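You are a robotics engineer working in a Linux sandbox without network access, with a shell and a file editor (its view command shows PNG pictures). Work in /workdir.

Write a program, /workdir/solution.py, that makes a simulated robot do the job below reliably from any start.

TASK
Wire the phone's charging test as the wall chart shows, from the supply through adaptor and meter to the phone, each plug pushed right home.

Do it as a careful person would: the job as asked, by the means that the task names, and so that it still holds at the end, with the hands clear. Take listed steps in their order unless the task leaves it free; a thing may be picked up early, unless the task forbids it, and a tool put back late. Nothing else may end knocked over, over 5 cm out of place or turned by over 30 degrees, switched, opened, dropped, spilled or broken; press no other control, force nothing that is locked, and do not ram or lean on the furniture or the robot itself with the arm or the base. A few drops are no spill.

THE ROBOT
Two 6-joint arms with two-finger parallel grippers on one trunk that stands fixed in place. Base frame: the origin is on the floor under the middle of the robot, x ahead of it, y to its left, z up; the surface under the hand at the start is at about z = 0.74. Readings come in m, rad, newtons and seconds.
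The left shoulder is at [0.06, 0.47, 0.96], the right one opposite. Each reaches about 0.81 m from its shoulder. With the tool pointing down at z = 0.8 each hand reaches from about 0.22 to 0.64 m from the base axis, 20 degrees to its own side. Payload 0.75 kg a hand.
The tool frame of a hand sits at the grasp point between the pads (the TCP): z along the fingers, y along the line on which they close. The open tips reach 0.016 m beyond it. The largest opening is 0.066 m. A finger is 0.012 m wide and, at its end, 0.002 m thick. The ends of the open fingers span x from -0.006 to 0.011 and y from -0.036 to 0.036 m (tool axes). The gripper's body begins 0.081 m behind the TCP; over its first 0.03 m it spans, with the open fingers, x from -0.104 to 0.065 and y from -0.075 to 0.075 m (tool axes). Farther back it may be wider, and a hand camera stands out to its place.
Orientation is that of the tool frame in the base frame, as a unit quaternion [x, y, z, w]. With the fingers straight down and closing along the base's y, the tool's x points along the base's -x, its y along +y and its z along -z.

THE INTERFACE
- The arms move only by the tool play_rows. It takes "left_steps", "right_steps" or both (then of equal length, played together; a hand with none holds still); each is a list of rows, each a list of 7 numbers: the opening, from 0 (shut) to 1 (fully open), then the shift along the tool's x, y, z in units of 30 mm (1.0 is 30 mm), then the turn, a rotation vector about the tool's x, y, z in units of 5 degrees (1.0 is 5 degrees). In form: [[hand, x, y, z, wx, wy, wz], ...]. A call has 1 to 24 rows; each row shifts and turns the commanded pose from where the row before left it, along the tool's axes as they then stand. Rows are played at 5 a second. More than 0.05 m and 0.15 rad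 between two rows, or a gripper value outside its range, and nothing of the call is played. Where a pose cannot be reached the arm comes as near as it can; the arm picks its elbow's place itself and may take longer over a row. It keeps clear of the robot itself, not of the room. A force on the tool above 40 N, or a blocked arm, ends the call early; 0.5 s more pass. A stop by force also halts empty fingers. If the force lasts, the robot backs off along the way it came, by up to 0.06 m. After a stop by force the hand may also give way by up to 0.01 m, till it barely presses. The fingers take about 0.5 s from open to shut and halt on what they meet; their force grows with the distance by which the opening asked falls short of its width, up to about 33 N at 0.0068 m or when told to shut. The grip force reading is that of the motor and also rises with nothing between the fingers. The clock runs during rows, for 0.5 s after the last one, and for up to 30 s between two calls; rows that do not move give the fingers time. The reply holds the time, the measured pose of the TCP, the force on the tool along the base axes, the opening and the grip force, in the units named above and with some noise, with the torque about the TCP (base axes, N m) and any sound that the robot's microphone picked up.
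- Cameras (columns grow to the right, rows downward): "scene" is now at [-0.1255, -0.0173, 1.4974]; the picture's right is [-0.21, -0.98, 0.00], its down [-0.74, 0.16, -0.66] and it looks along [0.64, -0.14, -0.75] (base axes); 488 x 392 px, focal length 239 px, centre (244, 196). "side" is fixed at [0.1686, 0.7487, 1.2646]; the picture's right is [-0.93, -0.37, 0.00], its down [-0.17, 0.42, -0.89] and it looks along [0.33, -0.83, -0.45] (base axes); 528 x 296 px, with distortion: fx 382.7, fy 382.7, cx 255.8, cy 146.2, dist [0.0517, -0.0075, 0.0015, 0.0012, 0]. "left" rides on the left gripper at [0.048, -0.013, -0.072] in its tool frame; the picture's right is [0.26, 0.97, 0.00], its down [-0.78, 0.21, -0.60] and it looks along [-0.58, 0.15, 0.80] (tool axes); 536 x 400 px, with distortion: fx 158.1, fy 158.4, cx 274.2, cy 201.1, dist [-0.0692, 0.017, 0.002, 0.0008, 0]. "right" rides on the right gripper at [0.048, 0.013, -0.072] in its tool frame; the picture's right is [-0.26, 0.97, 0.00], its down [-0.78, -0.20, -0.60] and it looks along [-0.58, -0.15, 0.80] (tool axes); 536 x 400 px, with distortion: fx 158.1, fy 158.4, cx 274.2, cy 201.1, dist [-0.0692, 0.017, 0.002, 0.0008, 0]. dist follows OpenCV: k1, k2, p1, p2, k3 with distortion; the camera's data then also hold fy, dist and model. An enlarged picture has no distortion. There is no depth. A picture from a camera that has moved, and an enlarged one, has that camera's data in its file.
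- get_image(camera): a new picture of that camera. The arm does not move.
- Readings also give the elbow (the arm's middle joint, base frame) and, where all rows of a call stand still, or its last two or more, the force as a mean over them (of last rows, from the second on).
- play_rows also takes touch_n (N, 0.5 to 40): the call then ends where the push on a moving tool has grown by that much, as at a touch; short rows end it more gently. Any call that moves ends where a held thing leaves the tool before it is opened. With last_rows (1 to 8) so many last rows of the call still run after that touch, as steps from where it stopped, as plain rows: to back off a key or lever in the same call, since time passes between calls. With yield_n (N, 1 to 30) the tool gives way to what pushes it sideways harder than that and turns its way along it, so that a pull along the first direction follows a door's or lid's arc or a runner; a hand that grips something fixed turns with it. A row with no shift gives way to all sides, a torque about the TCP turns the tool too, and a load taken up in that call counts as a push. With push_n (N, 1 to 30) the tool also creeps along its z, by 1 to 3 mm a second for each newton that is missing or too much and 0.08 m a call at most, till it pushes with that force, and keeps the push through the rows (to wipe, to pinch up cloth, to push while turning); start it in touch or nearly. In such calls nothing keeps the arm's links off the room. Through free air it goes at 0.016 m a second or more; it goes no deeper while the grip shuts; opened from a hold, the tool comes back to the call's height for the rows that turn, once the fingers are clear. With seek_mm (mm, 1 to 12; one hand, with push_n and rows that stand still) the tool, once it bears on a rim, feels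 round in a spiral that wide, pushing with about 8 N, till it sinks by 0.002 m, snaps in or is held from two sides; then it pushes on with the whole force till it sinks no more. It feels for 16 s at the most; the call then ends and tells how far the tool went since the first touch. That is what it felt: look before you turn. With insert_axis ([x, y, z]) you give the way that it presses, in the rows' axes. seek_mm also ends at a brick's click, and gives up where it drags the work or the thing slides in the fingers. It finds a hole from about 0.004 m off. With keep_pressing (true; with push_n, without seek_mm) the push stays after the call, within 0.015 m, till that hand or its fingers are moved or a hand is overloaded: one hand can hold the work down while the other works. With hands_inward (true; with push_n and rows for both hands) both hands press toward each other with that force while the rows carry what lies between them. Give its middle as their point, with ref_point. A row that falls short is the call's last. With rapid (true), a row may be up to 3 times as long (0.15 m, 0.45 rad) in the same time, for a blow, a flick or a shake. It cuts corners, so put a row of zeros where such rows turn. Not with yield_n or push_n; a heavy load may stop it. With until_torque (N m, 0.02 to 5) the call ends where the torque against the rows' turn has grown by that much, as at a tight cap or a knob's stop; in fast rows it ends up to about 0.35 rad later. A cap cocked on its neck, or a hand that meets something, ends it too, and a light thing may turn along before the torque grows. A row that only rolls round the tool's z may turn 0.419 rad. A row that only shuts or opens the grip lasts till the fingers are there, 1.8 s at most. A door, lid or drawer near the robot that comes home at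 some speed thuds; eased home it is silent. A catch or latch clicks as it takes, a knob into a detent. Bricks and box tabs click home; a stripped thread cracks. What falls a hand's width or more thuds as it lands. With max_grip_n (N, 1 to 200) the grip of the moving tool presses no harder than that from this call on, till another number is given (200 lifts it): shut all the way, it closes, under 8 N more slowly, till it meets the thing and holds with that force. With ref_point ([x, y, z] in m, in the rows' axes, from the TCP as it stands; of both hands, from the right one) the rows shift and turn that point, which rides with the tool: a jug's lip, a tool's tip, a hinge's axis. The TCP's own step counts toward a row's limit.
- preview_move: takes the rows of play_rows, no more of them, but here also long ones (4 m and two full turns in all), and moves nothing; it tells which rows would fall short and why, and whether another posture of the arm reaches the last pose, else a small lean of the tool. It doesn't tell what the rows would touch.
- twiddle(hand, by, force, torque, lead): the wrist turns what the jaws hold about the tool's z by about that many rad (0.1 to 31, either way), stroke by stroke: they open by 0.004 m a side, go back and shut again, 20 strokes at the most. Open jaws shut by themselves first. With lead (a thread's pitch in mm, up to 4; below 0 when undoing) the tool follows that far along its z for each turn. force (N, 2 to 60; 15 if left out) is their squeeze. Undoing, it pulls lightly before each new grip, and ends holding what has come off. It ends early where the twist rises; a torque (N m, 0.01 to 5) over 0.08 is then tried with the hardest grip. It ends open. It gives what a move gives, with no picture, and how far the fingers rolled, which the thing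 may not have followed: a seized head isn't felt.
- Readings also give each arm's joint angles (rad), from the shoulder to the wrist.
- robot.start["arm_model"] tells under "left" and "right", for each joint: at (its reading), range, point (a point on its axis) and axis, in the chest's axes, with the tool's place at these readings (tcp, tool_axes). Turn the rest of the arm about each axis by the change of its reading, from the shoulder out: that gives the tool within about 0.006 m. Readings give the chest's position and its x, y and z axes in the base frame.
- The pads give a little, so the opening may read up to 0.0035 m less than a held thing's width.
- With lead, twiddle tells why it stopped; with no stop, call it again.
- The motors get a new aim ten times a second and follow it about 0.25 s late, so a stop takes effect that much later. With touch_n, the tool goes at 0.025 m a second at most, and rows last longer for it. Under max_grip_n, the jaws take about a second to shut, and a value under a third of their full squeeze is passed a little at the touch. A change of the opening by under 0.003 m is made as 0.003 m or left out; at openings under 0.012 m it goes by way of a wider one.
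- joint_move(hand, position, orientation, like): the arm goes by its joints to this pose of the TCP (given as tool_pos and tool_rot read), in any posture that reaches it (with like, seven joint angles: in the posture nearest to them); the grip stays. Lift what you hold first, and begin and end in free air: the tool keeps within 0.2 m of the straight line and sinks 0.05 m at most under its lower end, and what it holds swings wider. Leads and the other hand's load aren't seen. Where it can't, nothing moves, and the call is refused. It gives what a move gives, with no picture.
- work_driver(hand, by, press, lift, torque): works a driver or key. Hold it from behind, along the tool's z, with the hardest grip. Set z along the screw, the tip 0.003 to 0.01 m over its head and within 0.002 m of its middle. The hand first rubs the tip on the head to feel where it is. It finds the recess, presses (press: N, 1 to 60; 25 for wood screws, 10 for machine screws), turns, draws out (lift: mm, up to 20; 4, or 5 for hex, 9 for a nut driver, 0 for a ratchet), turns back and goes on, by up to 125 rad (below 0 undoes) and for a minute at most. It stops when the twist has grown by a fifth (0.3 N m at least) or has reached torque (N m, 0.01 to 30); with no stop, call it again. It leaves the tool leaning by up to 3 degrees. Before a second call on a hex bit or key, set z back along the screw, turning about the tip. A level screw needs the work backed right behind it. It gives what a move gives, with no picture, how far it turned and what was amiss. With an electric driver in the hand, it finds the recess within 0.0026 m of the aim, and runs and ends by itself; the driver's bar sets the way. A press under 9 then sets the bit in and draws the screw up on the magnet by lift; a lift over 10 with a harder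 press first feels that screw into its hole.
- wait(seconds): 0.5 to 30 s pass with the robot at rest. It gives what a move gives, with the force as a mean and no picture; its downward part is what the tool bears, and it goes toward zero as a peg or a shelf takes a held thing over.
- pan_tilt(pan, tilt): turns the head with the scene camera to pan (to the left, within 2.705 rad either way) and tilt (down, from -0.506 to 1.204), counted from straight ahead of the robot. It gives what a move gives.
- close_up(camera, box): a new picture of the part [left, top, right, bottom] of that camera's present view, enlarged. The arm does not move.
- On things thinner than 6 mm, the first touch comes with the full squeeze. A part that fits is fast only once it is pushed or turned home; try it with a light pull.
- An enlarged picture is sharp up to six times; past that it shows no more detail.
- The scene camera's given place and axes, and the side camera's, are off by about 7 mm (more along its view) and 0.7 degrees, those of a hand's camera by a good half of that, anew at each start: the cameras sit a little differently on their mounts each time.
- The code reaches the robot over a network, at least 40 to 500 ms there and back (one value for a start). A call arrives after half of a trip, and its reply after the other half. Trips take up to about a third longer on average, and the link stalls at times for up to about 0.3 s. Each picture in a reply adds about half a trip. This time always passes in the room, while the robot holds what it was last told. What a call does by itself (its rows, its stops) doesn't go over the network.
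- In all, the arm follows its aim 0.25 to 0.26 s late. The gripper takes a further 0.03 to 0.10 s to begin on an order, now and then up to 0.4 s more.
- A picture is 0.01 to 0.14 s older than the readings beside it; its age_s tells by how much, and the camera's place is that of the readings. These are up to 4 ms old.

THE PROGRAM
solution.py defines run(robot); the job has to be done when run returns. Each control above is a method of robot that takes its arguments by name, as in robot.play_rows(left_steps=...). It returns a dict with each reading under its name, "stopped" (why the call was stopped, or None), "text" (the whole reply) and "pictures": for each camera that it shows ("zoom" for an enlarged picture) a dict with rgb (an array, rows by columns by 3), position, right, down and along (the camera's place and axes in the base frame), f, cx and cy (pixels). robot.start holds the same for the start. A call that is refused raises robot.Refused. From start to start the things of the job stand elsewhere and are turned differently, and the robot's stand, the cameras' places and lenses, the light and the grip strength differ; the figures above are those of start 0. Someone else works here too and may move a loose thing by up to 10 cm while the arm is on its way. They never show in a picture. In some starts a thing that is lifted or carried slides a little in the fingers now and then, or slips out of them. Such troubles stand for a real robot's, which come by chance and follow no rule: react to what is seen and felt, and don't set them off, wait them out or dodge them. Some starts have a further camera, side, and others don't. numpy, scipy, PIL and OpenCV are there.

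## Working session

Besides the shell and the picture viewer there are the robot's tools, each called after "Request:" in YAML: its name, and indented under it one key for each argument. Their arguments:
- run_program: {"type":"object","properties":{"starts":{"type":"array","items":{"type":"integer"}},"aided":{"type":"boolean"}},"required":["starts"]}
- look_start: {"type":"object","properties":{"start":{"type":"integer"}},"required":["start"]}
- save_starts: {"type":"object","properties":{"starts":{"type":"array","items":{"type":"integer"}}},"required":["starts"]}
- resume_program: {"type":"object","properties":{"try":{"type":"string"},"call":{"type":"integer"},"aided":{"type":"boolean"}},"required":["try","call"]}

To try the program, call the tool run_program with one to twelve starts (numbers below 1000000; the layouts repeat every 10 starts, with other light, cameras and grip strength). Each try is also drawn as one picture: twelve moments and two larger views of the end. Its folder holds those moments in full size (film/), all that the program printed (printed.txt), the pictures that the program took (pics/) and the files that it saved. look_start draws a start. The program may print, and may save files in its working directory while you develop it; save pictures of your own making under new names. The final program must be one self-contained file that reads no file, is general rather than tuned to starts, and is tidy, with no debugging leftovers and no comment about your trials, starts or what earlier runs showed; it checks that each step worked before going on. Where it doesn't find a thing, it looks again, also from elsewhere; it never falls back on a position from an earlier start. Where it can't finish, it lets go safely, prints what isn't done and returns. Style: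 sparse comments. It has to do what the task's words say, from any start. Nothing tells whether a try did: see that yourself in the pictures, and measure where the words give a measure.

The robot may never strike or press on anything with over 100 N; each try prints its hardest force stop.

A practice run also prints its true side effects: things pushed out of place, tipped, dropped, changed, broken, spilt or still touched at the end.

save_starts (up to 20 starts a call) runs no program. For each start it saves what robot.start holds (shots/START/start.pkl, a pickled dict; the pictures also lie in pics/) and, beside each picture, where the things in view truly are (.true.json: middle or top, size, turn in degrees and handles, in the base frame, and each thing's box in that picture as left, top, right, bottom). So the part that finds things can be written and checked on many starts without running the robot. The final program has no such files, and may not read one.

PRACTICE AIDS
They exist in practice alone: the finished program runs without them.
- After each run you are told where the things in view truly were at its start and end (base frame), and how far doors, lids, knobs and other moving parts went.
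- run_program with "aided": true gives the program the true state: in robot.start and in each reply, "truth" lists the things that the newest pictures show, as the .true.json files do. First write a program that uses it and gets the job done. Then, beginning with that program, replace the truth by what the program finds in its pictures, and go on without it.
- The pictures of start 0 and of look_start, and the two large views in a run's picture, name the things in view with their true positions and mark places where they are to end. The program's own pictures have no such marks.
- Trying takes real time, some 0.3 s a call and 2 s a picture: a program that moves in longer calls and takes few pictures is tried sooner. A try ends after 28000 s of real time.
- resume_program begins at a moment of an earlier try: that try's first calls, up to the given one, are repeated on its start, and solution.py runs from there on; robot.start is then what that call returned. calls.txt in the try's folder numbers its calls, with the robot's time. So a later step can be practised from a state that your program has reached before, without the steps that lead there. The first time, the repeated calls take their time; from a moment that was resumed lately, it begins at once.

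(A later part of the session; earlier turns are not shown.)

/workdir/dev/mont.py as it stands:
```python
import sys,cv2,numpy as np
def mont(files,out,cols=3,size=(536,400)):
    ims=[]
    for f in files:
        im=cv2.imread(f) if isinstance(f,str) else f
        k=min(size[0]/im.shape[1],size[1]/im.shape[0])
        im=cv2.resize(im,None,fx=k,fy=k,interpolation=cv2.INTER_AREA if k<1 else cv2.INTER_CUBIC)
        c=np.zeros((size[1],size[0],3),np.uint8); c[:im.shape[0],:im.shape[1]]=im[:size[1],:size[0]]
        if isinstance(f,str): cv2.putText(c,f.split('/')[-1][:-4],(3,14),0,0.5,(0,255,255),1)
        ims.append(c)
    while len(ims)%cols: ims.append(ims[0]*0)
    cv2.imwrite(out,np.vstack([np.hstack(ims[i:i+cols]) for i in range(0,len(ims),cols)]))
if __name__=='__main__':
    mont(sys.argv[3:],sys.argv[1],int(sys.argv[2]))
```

View /workdir/pics/a.png

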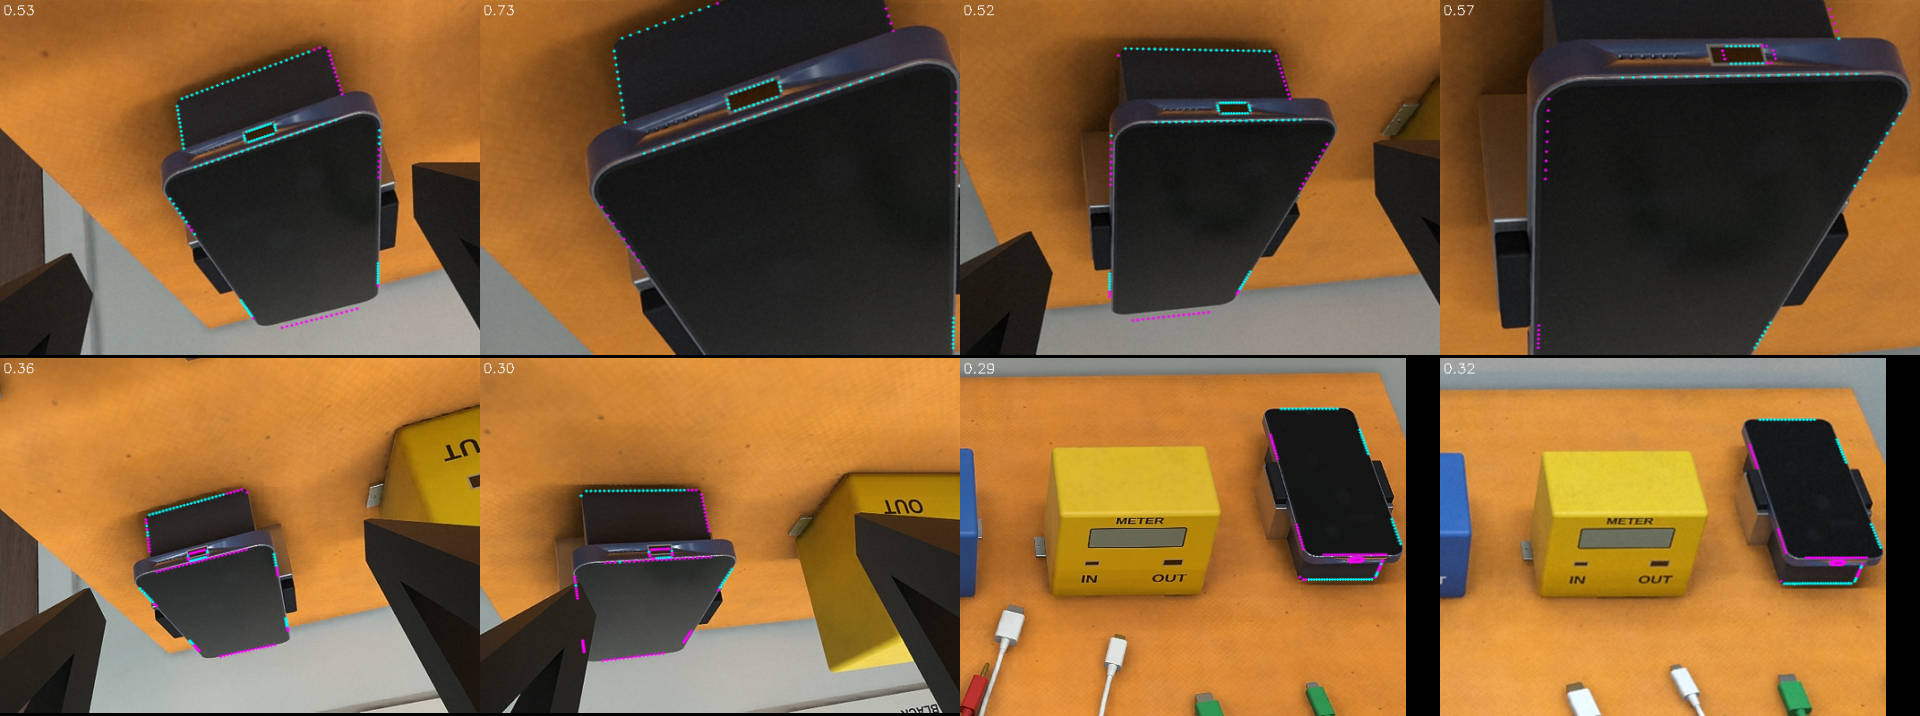

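```bash
cd /workdir; ls; ls dev runs; wc -l dev/*.py; cat dev/lib0.py
```

```text
dev
pics
runs
shots
solution.py
start0
dev:
adaptor.pkl
an1.py
an2.py
ba.py
dbg.py
e1.py
e2.py
e3.py
e4.py
e5.py
lib0.py
meter.pkl
mont.py
p1_geom.py
p2_fit.py
p3_model.py
phone.pkl
supply.pkl
util.py

runs:
002_start0
003_start0
003_start1
003_start2
003_start3
003_start4
003_start5
003_start6
003_start7
003_start8
003_start9
004_start0
005_start0
006_start0
007_start0
008_start0
009_start14
   14 dev/an1.py
   14 dev/an2.py
   89 dev/ba.py
   31 dev/dbg.py
   16 dev/e1.py
   25 dev/e2.py
   31 dev/e3.py
   16 dev/e4.py
   18 dev/e5.py
   98 dev/lib0.py
   14 dev/mont.py
  102 dev/p1_geom.py
  169 dev/p2_fit.py
   38 dev/p3_model.py
   11 dev/util.py
  686 total
import numpy as np, pickle, cv2, time
from scipy.spatial.transform import Rotation as Rot
np.set_printoptions(precision=4, suppress=True, linewidth=160)
DOWN = np.diag([-1.0, 1.0, -1.0])
def Rx(a): return Rot.from_euler('x', a, degrees=True).as_matrix()
def Ry(a): return Rot.from_euler('y', a, degrees=True).as_matrix()
def Rz(a): return Rot.from_euler('z', a, degrees=True).as_matrix()
def tool(pitch, yaw=0, roll=0): return Rz(yaw) @ Rx(roll) @ Ry(-pitch) @ DOWN
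def ypr(R):
    a = Rot.from_matrix(R @ DOWN).as_euler('ZXY', degrees=True)
    return np.array([-a[2], a[0], a[1]])
class Bot:
    def __init__(s, robot):
        s.r = robot; s.last = robot.start; s.log = [('start', {}, s.strip(robot.start))]
        s.cmd = {h: s.pose(h) for h in ('left', 'right')}
        s.open = {h: min(1.0, s.last[h + '_opening'] / 0.066) for h in ('left', 'right')}
    def strip(s, r): return r
    def call(s, name, **kw):
        r = getattr(s.r, name)(**kw)
        s.log.append((name, kw, r))
        if 'left_tool_pos' in r: s.last = r
        return r
    def save(s): pickle.dump(s.log, open('log.pkl', 'wb'))
    def pose(s, h):
        return np.array(s.last[h + '_tool_pos']), Rot.from_quat(s.last[h + '_tool_rot']).as_matrix()
    def show(s, h, tag=''):
        p, R = s.pose(h); c, C = s.cmd[h]
        print(len(s.log) - 1, tag, 't', s.last['clock'], 'p', p, 'err', np.round((p - c) * 1000, 1), 'pyr', np.round(ypr(R), 1), 'F', s.last[h + '_wrist_force'], 'op', s.last[h + '_opening'], s.last[h + '_gripper_force'])
        extra = [l for l in s.last['text'].split('\n') if not l.startswith(('left_', 'right_', 'clock', 'chest', 'head')) and 'joints allow' not in l]
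        if extra: print('   ', extra)
    def jm(s, h, p, R, **kw):
        r = s.call('joint_move', hand=h, position=[float(x) for x in p], orientation=[float(x) for x in Rot.from_matrix(R).as_quat()], **kw)
        s.cmd[h] = (np.array(p, float), R); return r
    def rows(s, h, p, R, step=0.03, n=None):
        p0, R0 = s.cmd[h]; p = np.array(p, float)
        w = Rot.from_matrix(R0.T @ R).as_rotvec()
        n = n or int(max(1, np.ceil(np.linalg.norm(p - p0) / step), np.ceil(np.linalg.norm(w) / 0.12)))
        out = []
        for i in range(n):
            Ri = R0 @ Rot.from_rotvec(w * i / n).as_matrix()
            out.append([float(s.open[h])] + list(map(float, Ri.T @ (p - p0) / n / 0.03)) + list(map(float, np.degrees(w) / n / 5)))
        return out
    def mv(s, h, p=None, R=None, op=None, step=0.03, n=None, still=0, **kw):
        if op is not None: s.open[h] = op
        p = s.cmd[h][0] if p is None else np.array(p, float); R = s.cmd[h][1] if R is None else R
        rows = s.rows(h, p, R, step, n) + [[float(s.open[h])] + [0.0] * 6] * still
        for i in range(0, len(rows), 24):
            r = s.call('play_rows', **{h + '_steps': rows[i:i + 24]}, **kw)
        s.cmd[h] = (p, R); return r
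    def img(s, cam): return s.call('get_image', camera=cam)['pictures'][cam]
    def zoom(s, cam, c, w, asp=0.75):
        return s.call('close_up', camera=cam, box=[float(c[0] - w), float(c[1] - w * asp), float(c[0] + w), float(c[1] + w * asp)])['pictures']['zoom']
def px(p, X):
    d = np.array(X) - p['position']; z = d @ p['along']
    x, y = (d @ p['right']) / z, (d @ p['down']) / z
    if 'dist' in p:
        k1, k2, p1, p2, k3 = p['dist']; r2 = x * x + y * y; k = 1 + k1 * r2 + k2 * r2 ** 2 + k3 * r2 ** 3
        x, y = x * k + 2 * p1 * x * y + p2 * (r2 + 2 * x * x), y * k + p1 * (r2 + 2 * y * y) + 2 * p2 * x * y
    return np.stack([p['cx'] + p['f'] * x, p['cy'] + p.get('fy', p['f']) * y], -1)
def run(robot):
    b = Bot(robot)
    try: main(b)
    finally: b.save()
class Kin:
    J = [0, 1, 3, 4, 5, 6]
    def __init__(s, start, h):
        m = start['arm_model'][h]; c = np.array(start['chest position'])
        s.at = np.array(m['at'])[s.J]; s.pt = np.array(m['point'])[s.J] + c
        s.ax = np.array(m['axis'])[s.J]; s.ax /= np.linalg.norm(s.ax, axis=1)[:, None]
        s.tcp = np.array(m['tcp']) + c; s.R = Rot.from_matrix(np.array(m['tool_axes']).T).as_matrix()
        s.rng = np.array(m['range'])[s.J]
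    def fk(s, q):
        R, t = np.eye(3), np.zeros(3); pts, axs = [], []
        for a, p, d in zip(s.ax, s.pt, q - s.at):
            pts.append(R @ p + t); axs.append(R @ a)
            Ri = Rot.from_rotvec(a * d).as_matrix()
            t = t + R @ (p - Ri @ p); R = R @ Ri
        P = R @ s.tcp + t; axs = np.array(axs)
        return P, R @ s.R, np.vstack([np.cross(axs, P - np.array(pts)).T, axs.T])
    def ik(s, p, R, q):
        q = np.array(q, float)
        for _ in range(50):
            P, Q, J = s.fk(q)
            e = np.r_[p - P, Rot.from_matrix(R @ Q.T).as_rotvec()]
            if np.abs(e).max() < 1e-7: break
            d = np.linalg.solve(J.T @ J + 1e-6 * np.eye(6), J.T @ e)
            q = np.clip(q + d * min(1, 0.3 / np.abs(d).max()), s.rng[:, 0], s.rng[:, 1])
        return q
def joints(r, h): return np.array(r[h + '_joint angles'])[Kin.J]
def pose_of(r, h): return np.array(r[h + '_tool_pos']), Rot.from_quat(r[h + '_tool_rot']).as_matrix()
def settle(b, h, p, R, n=3):
    for i in range(n):
        P, Q = b.pose(h); c, C = b.cmd[h]
        b.mv(h, c + (p - P), R @ Q.T @ C)
def truth(b, name):
    for n, kw, r in b.log[::-1]:
        t = [x for x in r.get('truth', []) if x['name'] == name]
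        if t: return t
```

```bash
cd /workdir; cat dev/p1_geom.py dev/p2_fit.py dev/p3_model.py dev/dbg.py
```

```text
"""Wires the charging test: supply -> adaptor -> meter -> phone."""
import numpy as np
import cv2
from scipy.spatial.transform import Rotation

MM = 0.001
DEG = np.pi / 180
X, Y, Z = np.eye(3)


# ---------------------------------------------------------------- poses

def rot(vector):
    return Rotation.from_rotvec(vector).as_matrix()


def rotvec(matrix):
    return Rotation.from_matrix(matrix[:3, :3]).as_rotvec()


def pose(place=(0, 0, 0), axes=np.eye(3)):
    T = np.eye(4)
    T[:3, :3], T[:3, 3] = axes, place
    return T


def inv(T):
    return pose(-T[:3, :3].T @ T[:3, 3], T[:3, :3].T)


def carry(T, points):
    return np.asarray(points) @ T[:3, :3].T + T[:3, 3]


def nudge(step):
    return pose(step[:3], rot(step[3:]))


def step_of(T):
    return np.r_[T[:3, 3], rotvec(T)]


def unit(v):
    return v / np.maximum(np.linalg.norm(v, axis=-1, keepdims=True), 1e-12)


def spread(mm, deg, frame=np.eye(4)):
    """Square root of the covariance of a pose that may shift along and turn about the axes of frame."""
    R, p = frame[:3, :3], frame[:3, 3]
    adjoint = np.block([[R, np.cross(p, R.T).T], [np.zeros((3, 3)), R]])
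    return adjoint * np.r_[np.ones(3) * mm * MM, np.ones(3) * deg * DEG]


# ---------------------------------------------------------------- pictures

def tone(rgb):
    return np.log(np.asarray(rgb, np.float32) + 12)


class View:
    def __init__(self, picture):
        self.rgb = np.ascontiguousarray(picture["rgb"])
        self.size = np.array(self.rgb.shape[1::-1])
        self.f = np.array([picture["f"], picture.get("fy", picture["f"])])
        self.centre = np.array([picture["cx"], picture["cy"]]) - 0.5
        self.dist = np.array(picture.get("dist", np.zeros(5)), float)
        axes = np.array([picture[k] for k in ("right", "down", "along")]).T
        self.pose = pose(picture["position"], Rotation.from_matrix(axes).as_matrix())
        self.tone = tone(cv2.GaussianBlur(self.rgb.astype(np.float32), (0, 0), 0.7))
        self.hidden = np.zeros(self.rgb.shape[:2], np.uint8)

    def pixels(self, points):
        """Points in the camera's frame -> pixels."""
        points = np.asarray(points)
        xy = np.clip(points[..., :2] / np.maximum(points[..., 2:], 1e-3), -8, 8)
        if self.dist.any():
            k1, k2, p1, p2, k3 = self.dist
            x, y = xy[..., 0], xy[..., 1]
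            r2 = x * x + y * y
            k = 1 + r2 * (k1 + r2 * (k2 + r2 * k3))
            xy = np.stack([x * k + 2 * p1 * x * y + p2 * (r2 + 2 * x * x),
                           y * k + p1 * (r2 + 2 * y * y) + 2 * p2 * x * y], -1)
        return xy * self.f + self.centre

    def sees(self, uv, margin=3):
        inside = np.all((uv >= margin) & (uv <= self.size - 1 - margin), axis=-1)
        at = np.clip(np.round(uv).astype(int), 0, self.size - 1)
        return inside & (self.hidden[at[..., 1], at[..., 0]] == 0)

    def hide(self, points, margin):
        """Marks what lies behind a convex body, given by its corners in the camera's frame."""
        hull = cv2.convexHull(np.round(self.pixels(points)).astype(np.int32))
        cv2.fillConvexPoly(self.hidden, hull, 1)
        cv2.polylines(self.hidden, [hull], True, 1, max(1, int(2 * margin * self.f[0])))


def sample(image, uv):
    flat = np.asarray(uv, np.float32).reshape(-1, 2)
    rows = -(-len(flat) // 1024)
    grid = np.resize(flat, (rows, 1024, 2))
    out = cv2.remap(image, grid, None, cv2.INTER_LINEAR, borderMode=cv2.BORDER_REPLICATE)
    return out.reshape(rows * 1024, -1)[:len(flat)].reshape(np.shape(uv)[:-1] + image.shape[2:])


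# ---------------------------------------------------------------- fitting outlines to pictures

class Edges:
    """Points on outlines. Going across one (along `across`) the tone changes by `first`,
    and `width` farther on by `second`; with neither given, any change will do."""

    FIELDS = ("at", "along", "across", "width", "first", "second", "tag")

    def __init__(self, *values):
        self.__dict__.update(zip(self.FIELDS, values))

    def __add__(self, other):
        return Edges(*(np.concatenate([getattr(self, k), getattr(other, k)]) for k in self.FIELDS))

    def __getitem__(self, keep):
        return Edges(*(getattr(self, k)[keep] for k in self.FIELDS))

    def __len__(self):
        return len(self.at)

    def moved(self, T):
        R = T[:3, :3].T
        return Edges(carry(T, self.at), self.along @ R, self.across @ R, self.width, self.first, self.second, self.tag)


def edges(at, along, across, colours=None, width=0.0, tag=""):
    n = len(at)
    steps = np.zeros((2, 3))
    if colours:
        steps[:len(colours) - 1] = np.diff(tone(colours), axis=0)
    return Edges(at, *(np.broadcast_to(v, (n, 3)) for v in (along, across)), np.full(n, width),
                 np.tile(steps[0], (n, 1)), np.tile(steps[1], (n, 1)), np.full(n, tag, "U12"))


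def line(a, b, across, colours=None, width=0.0, tag="", gap=2 * MM):
    a, b = np.array(a, float), np.array(b, float)
    n = max(3, int(np.linalg.norm(b - a) / gap))
    return edges(a + np.outer((np.arange(n) + 0.5) / n, b - a), unit(b - a), across, colours, width, tag)


def circle(centre, radius, colours, width=0.0, tag="", n=28):
    angle = (np.arange(n) + 0.5) * 2 * np.pi / n
    out = np.outer(np.cos(angle), Y) + np.outer(np.sin(angle), Z)
    return edges(centre + radius * out, np.cross(X, out), out, colours, width, tag)


def frame_of(centre, wide, high, colours, width=0.0, tag="", corner=0.6 * MM, gap=2 * MM):
    sides = []
    for out, reach, run, half in ((Y, wide, Z, high), (-Y, wide, Z, high), (Z, high, Y, wide), (-Z, high, Y, wide)):
        middle, end = centre + out * reach / 2, run * (half / 2 - corner)
        sides.append(line(middle - end, middle + end, out, colours, width, tag, gap))
    return sum(sides[1:], sides[0])


def lay(view, shape):
    """Pixel, picture normal and half band width of each edge point (camera frame)."""
    uv = view.pixels(shape.at)
    run = unit(view.pixels(shape.at + 1e-4 * shape.along) - uv)
    normal = np.stack([run[:, 1], -run[:, 0]], 1)
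    scale = np.sum((view.pixels(shape.at + 1e-4 * shape.across) - uv) * normal, 1) / 1e-4
    return uv, normal * np.where(scale < 0, -1, 1)[:, None], np.abs(scale) * shape.width / 2


def likeness(shape, first, second):
    """Filter response and its quality (0 to 1) for the tone changes found at the two borders of each edge."""
    a, b = shape.first[:, None], shape.second[:, None]
    banded = b.any(-1)
    expected = np.sqrt(np.sum(a * a + b * b, -1))
    found = np.sqrt(np.sum(first * first, -1) + banded * np.sum(second * second, -1))
    response = np.where(expected > 0, np.sum(a * first + b * second, -1) / np.maximum(expected, 1e-6), found)
    cosine = np.clip(response / np.maximum(found, 1e-6), 0, 1)
    return response, np.tanh(np.maximum(response, 0) / (0.08 + 0.18 * expected)) * cosine ** 4


def measure(view, shape, reach):
    """Finds each edge point along its normal, within about `reach` pixels."""
    uv, normal, half = lay(view, shape)
    span = int(np.ceil(2.5 * reach)) + 2
    offsets = np.arange(-span, span + 1.0)
    run = np.stack([-normal[:, 1], normal[:, 0]], 1)

    def change(shift):
        at = uv[:, None] + (offsets + shift[:, None])[..., None] * normal[:, None]
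        return sum(k * sample(view.tone, at + d * normal[:, None] + s * run[:, None])
                   for d, k in ((-2, -1), (-1, -1), (1, 1), (2, 1)) for s in (-1.3, 0, 1.3)) / 6

    response, quality = likeness(shape, change(-half), change(half))
    before, here, after = response[:, :-2], response[:, 1:-1], response[:, 2:]
    where = offsets[1:-1] + 0.5 * (before - after) / np.minimum(before - 2 * here + after, -1e-6)
    peak = (here > before) & (here >= after)
    merit = peak * quality[:, 1:-1] * np.sqrt(np.maximum(here, 0)) * np.exp(-0.5 * np.minimum((where / reach) ** 2, 50))
    best = np.arange(len(uv)), merit.argmax(1)
    found = uv + np.clip(where[best], -span, span)[:, None] * normal
    return found, normal, quality[:, 1:-1][best] * peak[best] * view.sees(found)


class Fit:
    """Pose of a shape in the camera's frame, with the support that it has in the pictures."""

    def __init__(self, views, shape, start, doubt, reaches=(8, 5, 3, 2, 1.5), seed=None):
        shape_at = shape if callable(shape) else lambda T: shape
        state = np.zeros(doubt.shape[1]) if seed is None else np.array(seed, float)
        for reach in reaches:
            T = start @ nudge(doubt @ state)
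            whole, found = shape_at(T), []
            for view in views:
                part = whole[view.sees(view.pixels(carry(T, whole.at)))]
                if len(part):
                    found.append((view, part, *measure(view, part.moved(T), reach)))
            if not found:
                break

            def misses(s):
                T = start @ nudge(doubt @ s)
                return np.concatenate([np.sum((view.pixels(carry(T, part.at)) - uv) * normal, 1)
                                       for view, part, uv, normal, _ in found])

            quality = np.concatenate([f[4] for f in found])
            for _ in range(4):
                miss = misses(state)
                slope = np.stack([misses(state + d) - miss for d in 0.01 * np.eye(len(state))], 1) / 0.01
                weight = quality / (1 + (miss / (0.6 * reach)) ** 2) ** 2 / max(1.0, 0.5 * reach) ** 2
                self.information = slope.T @ (weight[:, None] * slope) + np.eye(len(state))
                state = state - np.linalg.solve(self.information, slope.T @ (weight * miss) + state)
        self.state, self.pose, self.found = state, start @ nudge(doubt @ state), found
        self.tags = np.concatenate([f[1].tag for f in found]) if found else np.zeros(0, "U12")
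        self.agreement = quality * np.exp(-0.5 * (misses(state) / 1.2) ** 2) if found else np.zeros(0)
        self.score = self.agreement.sum() - 0.5 * state @ state
        self.covariance = doubt @ (np.linalg.inv(self.information) if found else np.eye(len(state))) @ doubt.T

    def support(self, tag=None):
        """Mean agreement of the points in view, and how many these are."""
        agreement = self.agreement if tag is None else self.agreement[self.tags == tag]
        return agreement.sum() / max(len(agreement), 1), len(agreement)


def search(views, shape, start, doubt, tries=3, reaches=(6, 4, 3, 2, 1.5)):
    """Fit from the picture shifts at which the shape matches best."""
    view = views[0]
    whole = shape(start) if callable(shape) else shape
    part = whole[np.all(np.abs(view.pixels(carry(start, whole.at)) - view.size / 2) < 0.6 * view.size, axis=1)]
    if len(part) < 6:
        return Fit(views, shape, start, doubt, reaches)
    part = part[np.linspace(0, len(part) - 1, min(len(part), 160)).astype(int)]
    uv, normal, half = lay(view, part.moved(start))
    middle = part.at.mean(0)
    slope = np.stack([view.pixels(carry(start @ nudge(0.01 * d), middle)) for d in doubt.T], 1)
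    slope = (slope - view.pixels(carry(start, middle))[:, None]) / 0.01
    scatter = slope @ slope.T + np.eye(2)
    limit = np.minimum(2.6 * np.sqrt(np.diag(scatter)), 150)
    pitch = max(2.0, limit.max() / 25)
    grid = np.stack(np.meshgrid(*(np.arange(-(k // pitch), k // pitch + 1) * pitch for k in limit)), -1)
    shifts = grid.reshape(-1, 2)
    soft = cv2.GaussianBlur(view.tone, (0, 0), 0.6 * pitch)
    at = uv[:, None] + shifts

    def change(shift):
        return (sample(soft, at + ((shift + pitch)[:, None] * normal)[:, None])
                - sample(soft, at + ((shift - pitch)[:, None] * normal)[:, None]))

    score = np.sum(likeness(part, change(-half), change(half))[1] * view.sees(at), 0)
    score = score * np.exp(-0.02 * np.sum(shifts @ np.linalg.inv(scatter) * shifts, 1))
    score = score.reshape(grid.shape[:2]).astype(np.float32)
    peaks = np.flatnonzero(score >= cv2.dilate(score, np.ones((5, 5), np.uint8)))
    peaks = peaks[np.argsort(-score.ravel()[peaks])[:tries]]
    fits = [Fit(views, shape, start, doubt, reaches, slope.T @ np.linalg.solve(scatter, shifts[k])) for k in peaks]
    return max(fits, key=lambda fit: fit.score)


# ---------------------------------------------------------------- what the things look like

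MAT, RIM, HOLE = (215, 135, 50), (155, 145, 140), (52, 33, 14)
BLUE, YELLOW, WHITE = (42, 64, 112), (158, 120, 9), (192, 182, 172)
RED, BLACK, GREY = (165, 32, 18), (36, 25, 18), (100, 100, 85)


def silhouette(low, high, radius, eye, colours, tag="case", gap=4 * MM, ways=(0, 1, 2)):
    """Outline of a box with rounded edges as seen from eye."""
    low, high = np.array(low, float), np.array(high, float)
    lines = []
    for k in ways:
        i, j = (k + 1) % 3, (k + 2) % 3
        for si, sj in ((1, 1), (1, -1), (-1, 1), (-1, -1)):
            core = np.array([high[n] - radius if s > 0 else low[n] + radius for n, s in ((i, si), (j, sj))])
            to_eye = eye[[i, j]] - core
            turn = np.arccos(min(radius / np.linalg.norm(to_eye), 1))
            for angle in np.arctan2(to_eye[1], to_eye[0]) + np.array([turn, -turn]):
                out = np.zeros(3)
                out[[i, j]] = np.cos(angle), np.sin(angle)
                if out[i] * si >= 0 and out[j] * sj >= 0:
                    a, b = np.zeros((2, 3))
                    a[[i, j]] = b[[i, j]] = core + radius * out[[i, j]]
                    inset = radius if len(ways) > 1 else 0
                    a[k], b[k] = low[k] + inset, high[k] - inset
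                    lines.append(line(a, b, out, colours, tag=tag, gap=gap))
    return sum(lines[1:], lines[0])


def slot(centre, wide, high, face, tag):
    return frame_of(centre, wide, high, (HOLE, RIM, face), 0.6 * MM, tag, gap=0.8 * MM)


def jack(centre, radius, ring, face, tag, inner=2.6 * MM):
    return (circle(centre, inner, (HOLE, RIM, ring), 0.6 * MM, tag, 16)
            + circle(centre, radius, (ring, RIM, face) if face is BLUE else (ring, face), 0.6 * MM * (face is BLUE), tag))
import sys,json,glob,pickle,os,time
sys.path.insert(0,'/workdir/dev')
import numpy as np, cv2
np.set_printoptions(precision=4, suppress=True, linewidth=170)
from mont import mont
def parts(*names):
    g={}
    src=''.join(open(f).read() for n in names for f in sorted(glob.glob(f'/workdir/dev/p{n}_*.py')))
    open('/tmp/sol.py','w').write(src)
    exec(compile(src,'/tmp/sol.py','exec'),g)
    return {k:v for k,v in g.items() if not k.startswith('__')}
def load(f):
    p=json.load(open(f.replace('.png','.json')))
    p['rgb']=cv2.imread(f)[...,::-1].copy(); return p
def draw(view,fit=None,k=2,pts=None,gain=1.0,label=None,hid=False):
    im=np.clip(255*(view.rgb[...,::-1]/255.0)**(1/gain),0,255).astype(np.uint8)
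    if hid: im=np.where(view.hidden[...,None]>0,(im*0.7+np.array([50,0,50])).astype(np.uint8),im)
    im=cv2.resize(im,None,fx=k,fy=k,interpolation=cv2.INTER_CUBIC)
    def dot(u,c): cv2.circle(im,(int(((u[0]+.5)*k-.5)*8),int(((u[1]+.5)*k-.5)*8)),8,c,-1,cv2.LINE_AA,3)
    for ft in ([] if fit is None else fit if isinstance(fit,list) else [fit]):
        i=0
        for v,part,uv,n,q in ft.found:
            if v is view:
                P=v.pixels(part.at@ft.pose[:3,:3].T+ft.pose[:3,3])
                for u,a in zip(P,ft.agreement[i:i+len(P)]): dot(u,(255,255,0) if a>0.35 else (255,0,255))
            i+=len(part)
    if pts is not None:
        for u in pts:
            if np.all(np.abs(u)<5000): dot(u,(0,255,0))
    if label: cv2.putText(im,label,(3,16*k),0,0.5*k,(255,255,255),k)
    return im
```

```bash
cd /workdir; cat dev/ba.py; cat dev/e2.py dev/e3.py dev/e4.py dev/e5.py; cat dev/mont.py; ls runs/006_start0/pics runs/009_start14/pics runs/008_start0/pics runs/007_start0/pics| grep png | tr '\n' ' '
```

```text
from dbg import *
globals().update(parts(1,2,3))
from scipy.optimize import least_squares
P0=dict(
 adaptor=dict(W=156,H=74,D=80,r=3,z0=1,sz=41,yb=51.6,yr=5.3,yo=-49,R=9,ri=2.6,ow=13.5,oh=6),
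 meter=dict(W=114,H=96,D=64,r=3,z0=1,sz=41,yi=31,yo=-31,iw=10,ih=4,ow=13.5,oh=6,dw=70,dh=20,dz=68,dy=0),
 supply=dict(W=123,H=155,D=190,r=3,z0=1,sz=41,yb=25,yr=-25,R=8.5,ri=2.6,ky=27,kz=76,kr=11.2,dw=104,dh=40,dz=118,dy=0),
 phone=dict(W=72,H=8,D=148,r=2,sz=42.3,x0=0.3,y0=0,pz=42.3,iw=10.3,ih=4.2,cw=56,cx=12,cr=1.5,z0=0.3,sx=0.8,szt=46.3))
def model(name,p,eye):
    m={k:v*MM for k,v in p.items()}; g=lambda y,z:np.array([0,y,z])
    if name!='phone':
        col=dict(adaptor=BLUE,meter=YELLOW,supply=WHITE)[name]
        e=silhouette((0,-m['W']/2,m['z0']),(m['D'],m['W']/2,m['H']),m['r'],eye,(col,MAT))
        foot=e.at[:,2]<0.005
        e=e[~foot]+edges(e.at[foot],e.along[foot],e.across[foot],(col,(60,34,12)) if name!='adaptor' else (col,(90,52,18)),tag='foot')
    if name=='adaptor':
        return e+jack(g(m['yb'],m['sz']),m['R'],BLACK,BLUE,'-',m['ri'])+jack(g(m['yr'],m['sz']),m['R'],RED,BLUE,'+',m['ri'])+slot(g(m['yo'],m['sz']),m['ow'],m['oh'],BLUE,'out')
    if name=='meter':
        return e+slot(g(m['yi'],m['sz']),m['iw'],m['ih'],YELLOW,'in')+slot(g(m['yo'],m['sz']),m['ow'],m['oh'],YELLOW,'out')+frame_of(g(m['dy'],m['dz']),m['dw'],m['dh'],(GREY,BLACK,YELLOW),1*MM,'disp',2*MM)
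    if name=='supply':
        return e+jack(g(m['yb'],m['sz']),m['R'],BLACK,WHITE,'-',m['ri'])+jack(g(m['yr'],m['sz']),m['R'],RED,WHITE,'+',m['ri'])+circle(g(m['ky'],m['kz']),m['kr'],(BLACK,WHITE),tag='knob')+circle(g(-m['ky'],m['kz']),m['kr'],(BLACK,WHITE),tag='knob')+frame_of(g(m['dy'],m['dz']),m['dw'],m['dh'],(BLACK,WHITE),0,'disp',2*MM,4*MM)
    FR=(85,88,110); DK=(35,30,32)
    lo,hi=np.array([m['x0'],m['y0']-m['W']/2,m['pz']-m['H']/2]),np.array([m['D'],m['y0']+m['W']/2,m['pz']+m['H']/2])
    e=slot(g(0,m['sz']),m['iw'],m['ih'],FR,'in')
    c=silhouette((m['cx'],m['y0']-m['cw']/2,m['z0']),(0.12,m['y0']+m['cw']/2,0.034),m['cr'],eye,((38,32,36),(80,42,14)),'stand',2*MM)
    e=e+c[(c.at[:,0]<m['cx']+0.004)&(c.at[:,2]<0.025)]
    c=silhouette(lo,hi,m['r'],eye,((60,58,68),MAT),'case',3*MM)
    side=np.abs(c.along[:,0])>0.5; end=np.abs(c.along[:,1])>0.5
    e=e+c[side&(((c.at[:,0]>0.012)&(c.at[:,0]<0.04))|((c.at[:,0]>0.105)&(c.at[:,0]<0.135)))]+c[end&(c.at[:,0]>0.1)&(np.abs(c.at[:,1])<0.024)]
    e=e+line((m['sx'],-0.024,m['szt']),(m['sx'],0.024,m['szt']),X,(FR,(150,150,155),(35,38,36)),0.6*MM,'glass')
    return e
def row(fx,By): return dict(adaptor=pose([fx,By,.74]),meter=pose([fx,By-.193,.74]),supply=pose([fx,By+.19,.74]),phone=pose([fx,By-.356,.74]))
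R0,R14=row(.470,.033),row(.522,.075)
S=dict(meter=[('005_start0',14,R0),('005_start0',17,R0),('009_start14',11,R14),('009_start14',14,R14)],
 adaptor=[('005_start0',21,R0),('005_start0',24,R0),('009_start14',19,R14),('009_start14',44,R14),('009_start14',47,R14)],
 supply=[('009_start14',37,R14),('009_start14',40,R14),('004_start0',8,R0)])

S['phone']=[('005_start0',i,R0) for i in (5,6,9,10)]+[('009_start14',i,R14) for i in (4,8)]
B=[(.542,.029),(.581,-.0165),(.5845,.199),(.599,.0846),(.574,.086),(.607,.0767),(.541,.126),(.590,.184),(.591,-.017),(.596,.1805)]
def adjust(name,items,p,reaches,fixed=()):
    keys=[k for k in p if k not in fixed]; p=dict(p); p0=dict(p)
    n=len(keys); st=np.zeros((len(items),8))
    for it,I in enumerate(items): st[it,:len(I['s'])]=I['s']
    for reach in reaches:
        meas=[]
        for it,I in enumerate(items):
            k=I['L'].shape[1]; v=I['v']
            T=I['T']@nudge(I['L']@st[it,:k]); eye=inv(T)[:3,3]; e=model(name,p,eye); keep=v.sees(v.pixels(carry(T,e.at)))
            uv,nr,q=measure(v,e[keep].moved(T),reach*I['k'])
            res=lambda T,at:np.sum((v.pixels(carry(T,at))-uv)*nr,1)
            r=res(T,e.at[keep]); J=np.zeros((len(r),n+8*len(items)))
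            for a,key in enumerate(keys):
                for eps in (1e-4,-1e-4):
                    e2=model(name,{**p,key:p[key]+eps},eye)
                    if len(e2)==len(e): J[:,a]=(res(T,e2.at[keep])-r)/eps; break
            for a in range(k):
                d=st[it,:k].copy(); d[a]+=1e-3; J[:,n+8*it+a]=(res(I['T']@nudge(I['L']@d),e.at[keep])-r)/1e-3
            meas.append((r,J,q,np.full(len(r),reach*I['k'])))
        r,J,q,rc=[np.concatenate(x) for x in zip(*meas)]
        x0=np.r_[[p[k]-p0[k] for k in keys],st.ravel()]; pri=np.r_[np.full(n,1/3.0**2),np.ones(st.size)]; dx=np.zeros(len(x0))
        for _ in range(8):
            m=r+J@dx; w=q/(1+(m/(0.6*rc))**2)**2/np.maximum(1,0.5*rc)**2
            H=J.T@(w[:,None]*J)+np.diag(pri); dx-=np.linalg.solve(H,J.T@(w*m)+pri*(x0+dx))
        for a,key in enumerate(keys): p[key]+=dx[a]
        st+=dx[n:].reshape(st.shape)
    sd=np.sqrt(np.diag(np.linalg.inv(H)))
    print(name,' '.join(f'{k}={p[k]:.2f}({sd[a]:.2f})' for a,k in enumerate(keys)),'rms',np.sqrt(np.sum(w*m*m)/w.sum()))
    for it,I in enumerate(items): I['s']=st[it,:I['L'].shape[1]]
    return p
if __name__=='__main__':
  out={}
  for name in sys.argv[1:]:
    p=P0[name] if name=='phone' else pickle.load(open(f'dev/{name}.pkl','rb')); items=[]
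    sh=lambda T:model(name,p,inv(T)[:3,3])
    for d,i,R in S[name]:
        v=View(load(f'runs/{d}/pics/{i:03d}_zoom.png')); T=inv(v.pose)@R[name]; L=spread(8,3,inv(T))
        f=search([v],sh,T,L,10,(12,8,6,4,3)); items.append(dict(v=v,T=T,L=L,s=f.state,k=1))
    for s,(bx,by) in enumerate(B):
        fs=sorted(glob.glob(f'runs/003_start{s}/pics/*zoom.png')); v=View(load(fs[1 if name in('adaptor','supply') else 2]))
        T=inv(v.pose)@row(bx-0.06,by)[name]; L=np.hstack([spread((4,4,7),0.45,inv(T)),spread(25,0)[:,:2]])
        f=search([v],sh,T,L,5,(6,4,3)); items.append(dict(v=v,T=T,L=L,s=f.state,k=0.7))
    p=adjust(name,items,p,(6,5,4,3,3,2,2,1.5,1.5),fixed=('z0',) if name!='phone' else ('z0','H','pz','r','x0','y0','sz','cr'))
    ims=[]; places=[]
    for I in items:
        f=Fit([I['v']],sh,I['T'],I['L'],(2,1.5),I['s']); ims.append(draw(I['v'],f,1,label='%.2f'%f.support()[0]))
        if I['k']==1:
            E=I['v'].pose@f.pose; print('   ',E[:3,3],rotvec(E)/DEG)
    mont(ims[:8],f'pics/ba_{name}.png',4,(480,358))
    pickle.dump(p,open(f'dev/{name}.pkl','wb'))
def main(b):
    fx = 0.512; By = 0.086
    b.jm('left', [0.3, 0.55, 1.0], tool(20))
    def views(h, ys):
        for y in ys:
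            for yaw, d, z, pit in ((0, 0.08, 0.87, 35), (25 if h == 'right' else -25, 0.07, 0.85, 40)):
                c = np.array([fx, y, 0.785])
                P = c + Rz(yaw) @ [-d, 0, 0]; P[2] = z
                try: b.jm(h, P, tool(pit, yaw))
                except b.r.Refused: continue
                p = b.img(h)
                b.zoom(h, px(p, c), 85)
    def plugs(h, name, i=0):
        t = truth(b, name)[i]; c = np.array(t['centre']); print(t)
        for yaw, pit, up in ((0, 10, 0.035), (70 if h == 'right' else -70, 30, 0.03)):
            R = tool(pit, t['yaw'] + 90 + yaw)
            try: b.jm(h, c + [0, 0, up] + R @ [-0.012, 0, 0], R)
            except b.r.Refused: continue
            p = b.img(h)
            b.zoom(h, px(p, c), 48)
    views('right', (By - 0.355, By - 0.195, By))
    plugs('right', 'white wide plug'); plugs('right', 'green narrow plug')
    b.jm('right', [0.3, -0.55, 1.0], tool(20))
    views('left', (By + 0.19, By))
    plugs('left', 'black test plug'); plugs('left', 'red test plug', 1)
def main(b):
    h = 'right'
    t = truth(b, 'green wide plug')[0]; print(t)
    yaw = t['yaw'] + 90; R = tool(35, yaw)
    g = np.array(t['centre']) + Rz(yaw) @ [-0.006, 0, 0]; g[2] = 0.74
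    P = g - R @ [0.008, 0, 0.016]
    b.jm('left', [0.36, 0.03, 0.88], tool(45, -90)); b.show('left')
    b.mv(h, op=0.55)
    b.jm(h, P + [0, 0, 0.05], R); b.show(h)
    settle(b, h, P + [0, 0, 0.02], R, 2); b.show(h)
    b.zoom(h, [268, 170], 60)
    b.mv(h, b.cmd[h][0] - [0, 0, 0.045], step=0.004, touch_n=6); b.show(h)
    b.cmd[h] = b.pose(h)
    b.zoom(h, [268, 170], 60)
    p = b.img('left'); b.zoom('left', px(p, g), 45)
    b.mv(h, op=0, still=4); b.show(h)
    b.zoom(h, [268, 170], 60)
    b.zoom('left', px(p, g), 45)
    b.mv(h, b.cmd[h][0] + [0, 0, 0.05], step=0.01); b.show(h)
    b.zoom(h, [268, 170], 60)
    b.zoom('left', px(p, g + [0, 0, 0.04]), 45)
    print(truth(b, 'green wide plug'))
    R = tool(35, 0)
    S = np.array([0.485, -0.1985, 0.781])
    for d, up in ((0.05, 0.06), (0.04, 0.02), (0.035, 0.0)):
        P = S + [-d, 0, up] - R @ [0.005, 0, 0.011]
        b.mv(h, P, R); settle(b, h, P, R, 2); b.show(h)
        b.zoom(h, [268, 170], 60)
    b.img(h)
    b.zoom('left', px(p, S), 45)
    print(truth(b, 'green wide plug'), truth(b, 'green narrow plug'))
def tr(b, name):
    print('   T', [(x['centre'], x['yaw'], x['tilt']) for x in truth(b, name)])
def main(b):
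    h = 'right'; b.open[h] = 0
    b.show(h)
    P, Q = b.pose(h)
    b.cmd[h] = (np.array([0.4525,-0.1978,0.7941]), Q)
    R = tool(35, 3.5); P = P + [0.003, 0.002, 0.005]
    settle(b, h, P, R, 3); b.show(h)
    b.zoom(h, [268, 170], 60); tr(b, 'green wide plug')
    p = b.img('left'); S = np.array([0.485, -0.1985, 0.781])
    b.zoom('left', px(p, S), 45)
    ax = b.cmd[h][1].T @ Rz(3.5) @ [1, 0, 0]
    b.call('play_rows', right_steps=[[0] * 7] * 5, push_n=20, seek_mm=5, insert_axis=list(map(float, ax))); b.show(h)
    b.zoom(h, [268, 170], 60); tr(b, 'green wide plug')
    b.zoom('left', px(p, S), 45)
def main(b):
    h = 'right'
    K = Kin(b.r.start, h)
    b.jm('left', [0.3, 0.5, 1.0], tool(20))
    out = []
    for P0 in ([0.41, -0.2, 0.84], [0.44, 0.03, 0.84]):
        b.jm(h, P0, tool(35)); b.show(h)
        print(b.call('preview_move', right_steps=[[1, 0, 0, 0.1, 0, 0, 0]])['text'])
        q0 = K.ik(*b.cmd[h], joints(b.last, h))
        for j in range(6):
            A = [0.015, 0.04, 0.03, 0.02, 0.02, 0.02][j]
            for a in [0.5, 1, .75, .5, .25, 0, -.25, -.5, -.75, -1, -.75, -.5, -.25, 0, .25, .5, .75, 1, 0]:
                q = q0.copy(); q[j] += a * A
                p, R, _ = K.fk(q)
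                b.mv(h, p, R, still=3)
                r = b.last
                out.append((j, a * A, q, joints(r, h), pose_of(r, h), r[h + '_wrist_force'], r[h + '_wrist_torque']))
    pickle.dump(out, open('id.pkl', 'wb'))
import sys,cv2,numpy as np
def mont(files,out,cols=3,size=(536,400)):
    ims=[]
    for f in files:
        im=cv2.imread(f) if isinstance(f,str) else f
        k=min(size[0]/im.shape[1],size[1]/im.shape[0])
        im=cv2.resize(im,None,fx=k,fy=k,interpolation=cv2.INTER_AREA if k<1 else cv2.INTER_CUBIC)
        c=np.zeros((size[1],size[0],3),np.uint8); c[:im.shape[0],:im.shape[1]]=im[:size[1],:size[0]]
        if isinstance(f,str): cv2.putText(c,f.split('/')[-1][:-4],(3,14),0,0.5,(0,255,255),1)
        ims.append(c)
    while len(ims)%cols: ims.append(ims[0]*0)
    cv2.imwrite(out,np.vstack([np.hstack(ims[i:i+cols]) for i in range(0,len(ims),cols)]))
if __name__=='__main__':
    mont(sys.argv[3:],sys.argv[1],int(sys.argv[2]))
000_left.png 000_right.png 000_scene.png 000_side.png 007_zoom.png 009_zoom.png 011_left.png 012_zoom.png 014_zoom.png 015_zoom.png 018_zoom.png 019_zoom.png 023_zoom.png 028_zoom.png 033_zoom.png 034_right.png 035_zoom.png 036_zoom.png 040_zoom.png 042_left.png 043_zoom.png 046_zoom.png 047_zoom.png 000_left.png 000_right.png 000_scene.png 000_side.png 000_left.png 000_right.png 000_scene.png 000_side.png 003_right.png 004_zoom.png 007_right.png 008_zoom.png 010_right.png 011_zoom.png 013_right.png 014_zoom.png 018_right.png 019_zoom.png 021_right.png 022_zoom.png 024_right.png 025_zoom.png 028_right.png 029_zoom.png 031_right.png 032_zoom.png 036_left.png 037_zoom.png 039_left.png 040_zoom.png 043_left.png 044_zoom.png 046_left.png 047_zoom.png 049_left.png 050_zoom.png 053_left.png 054_zoom.png 056_left.png 057_zoom.png 060_left.png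 061_zoom.png 
```

View /workdir/start0/pics/000_scene.png

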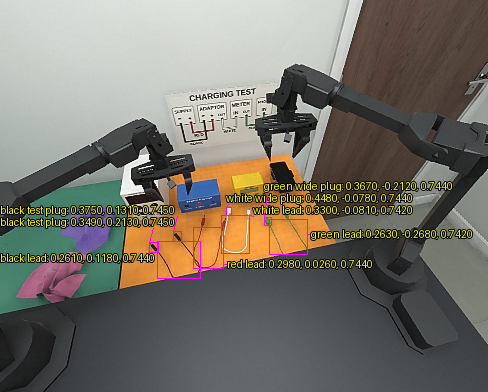

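```bash
cd /workdir; python3 dev/mont.py pics/m1.png 3 runs/006_start0/pics/{007,009,014,018,019,023,028,033,035}_zoom.png; python3 dev/mont.py pics/m2.png 3 runs/009_start14/pics/{004,008,022,025,029,032,050,054,061}_zoom.png
```

```text
(no output)
```

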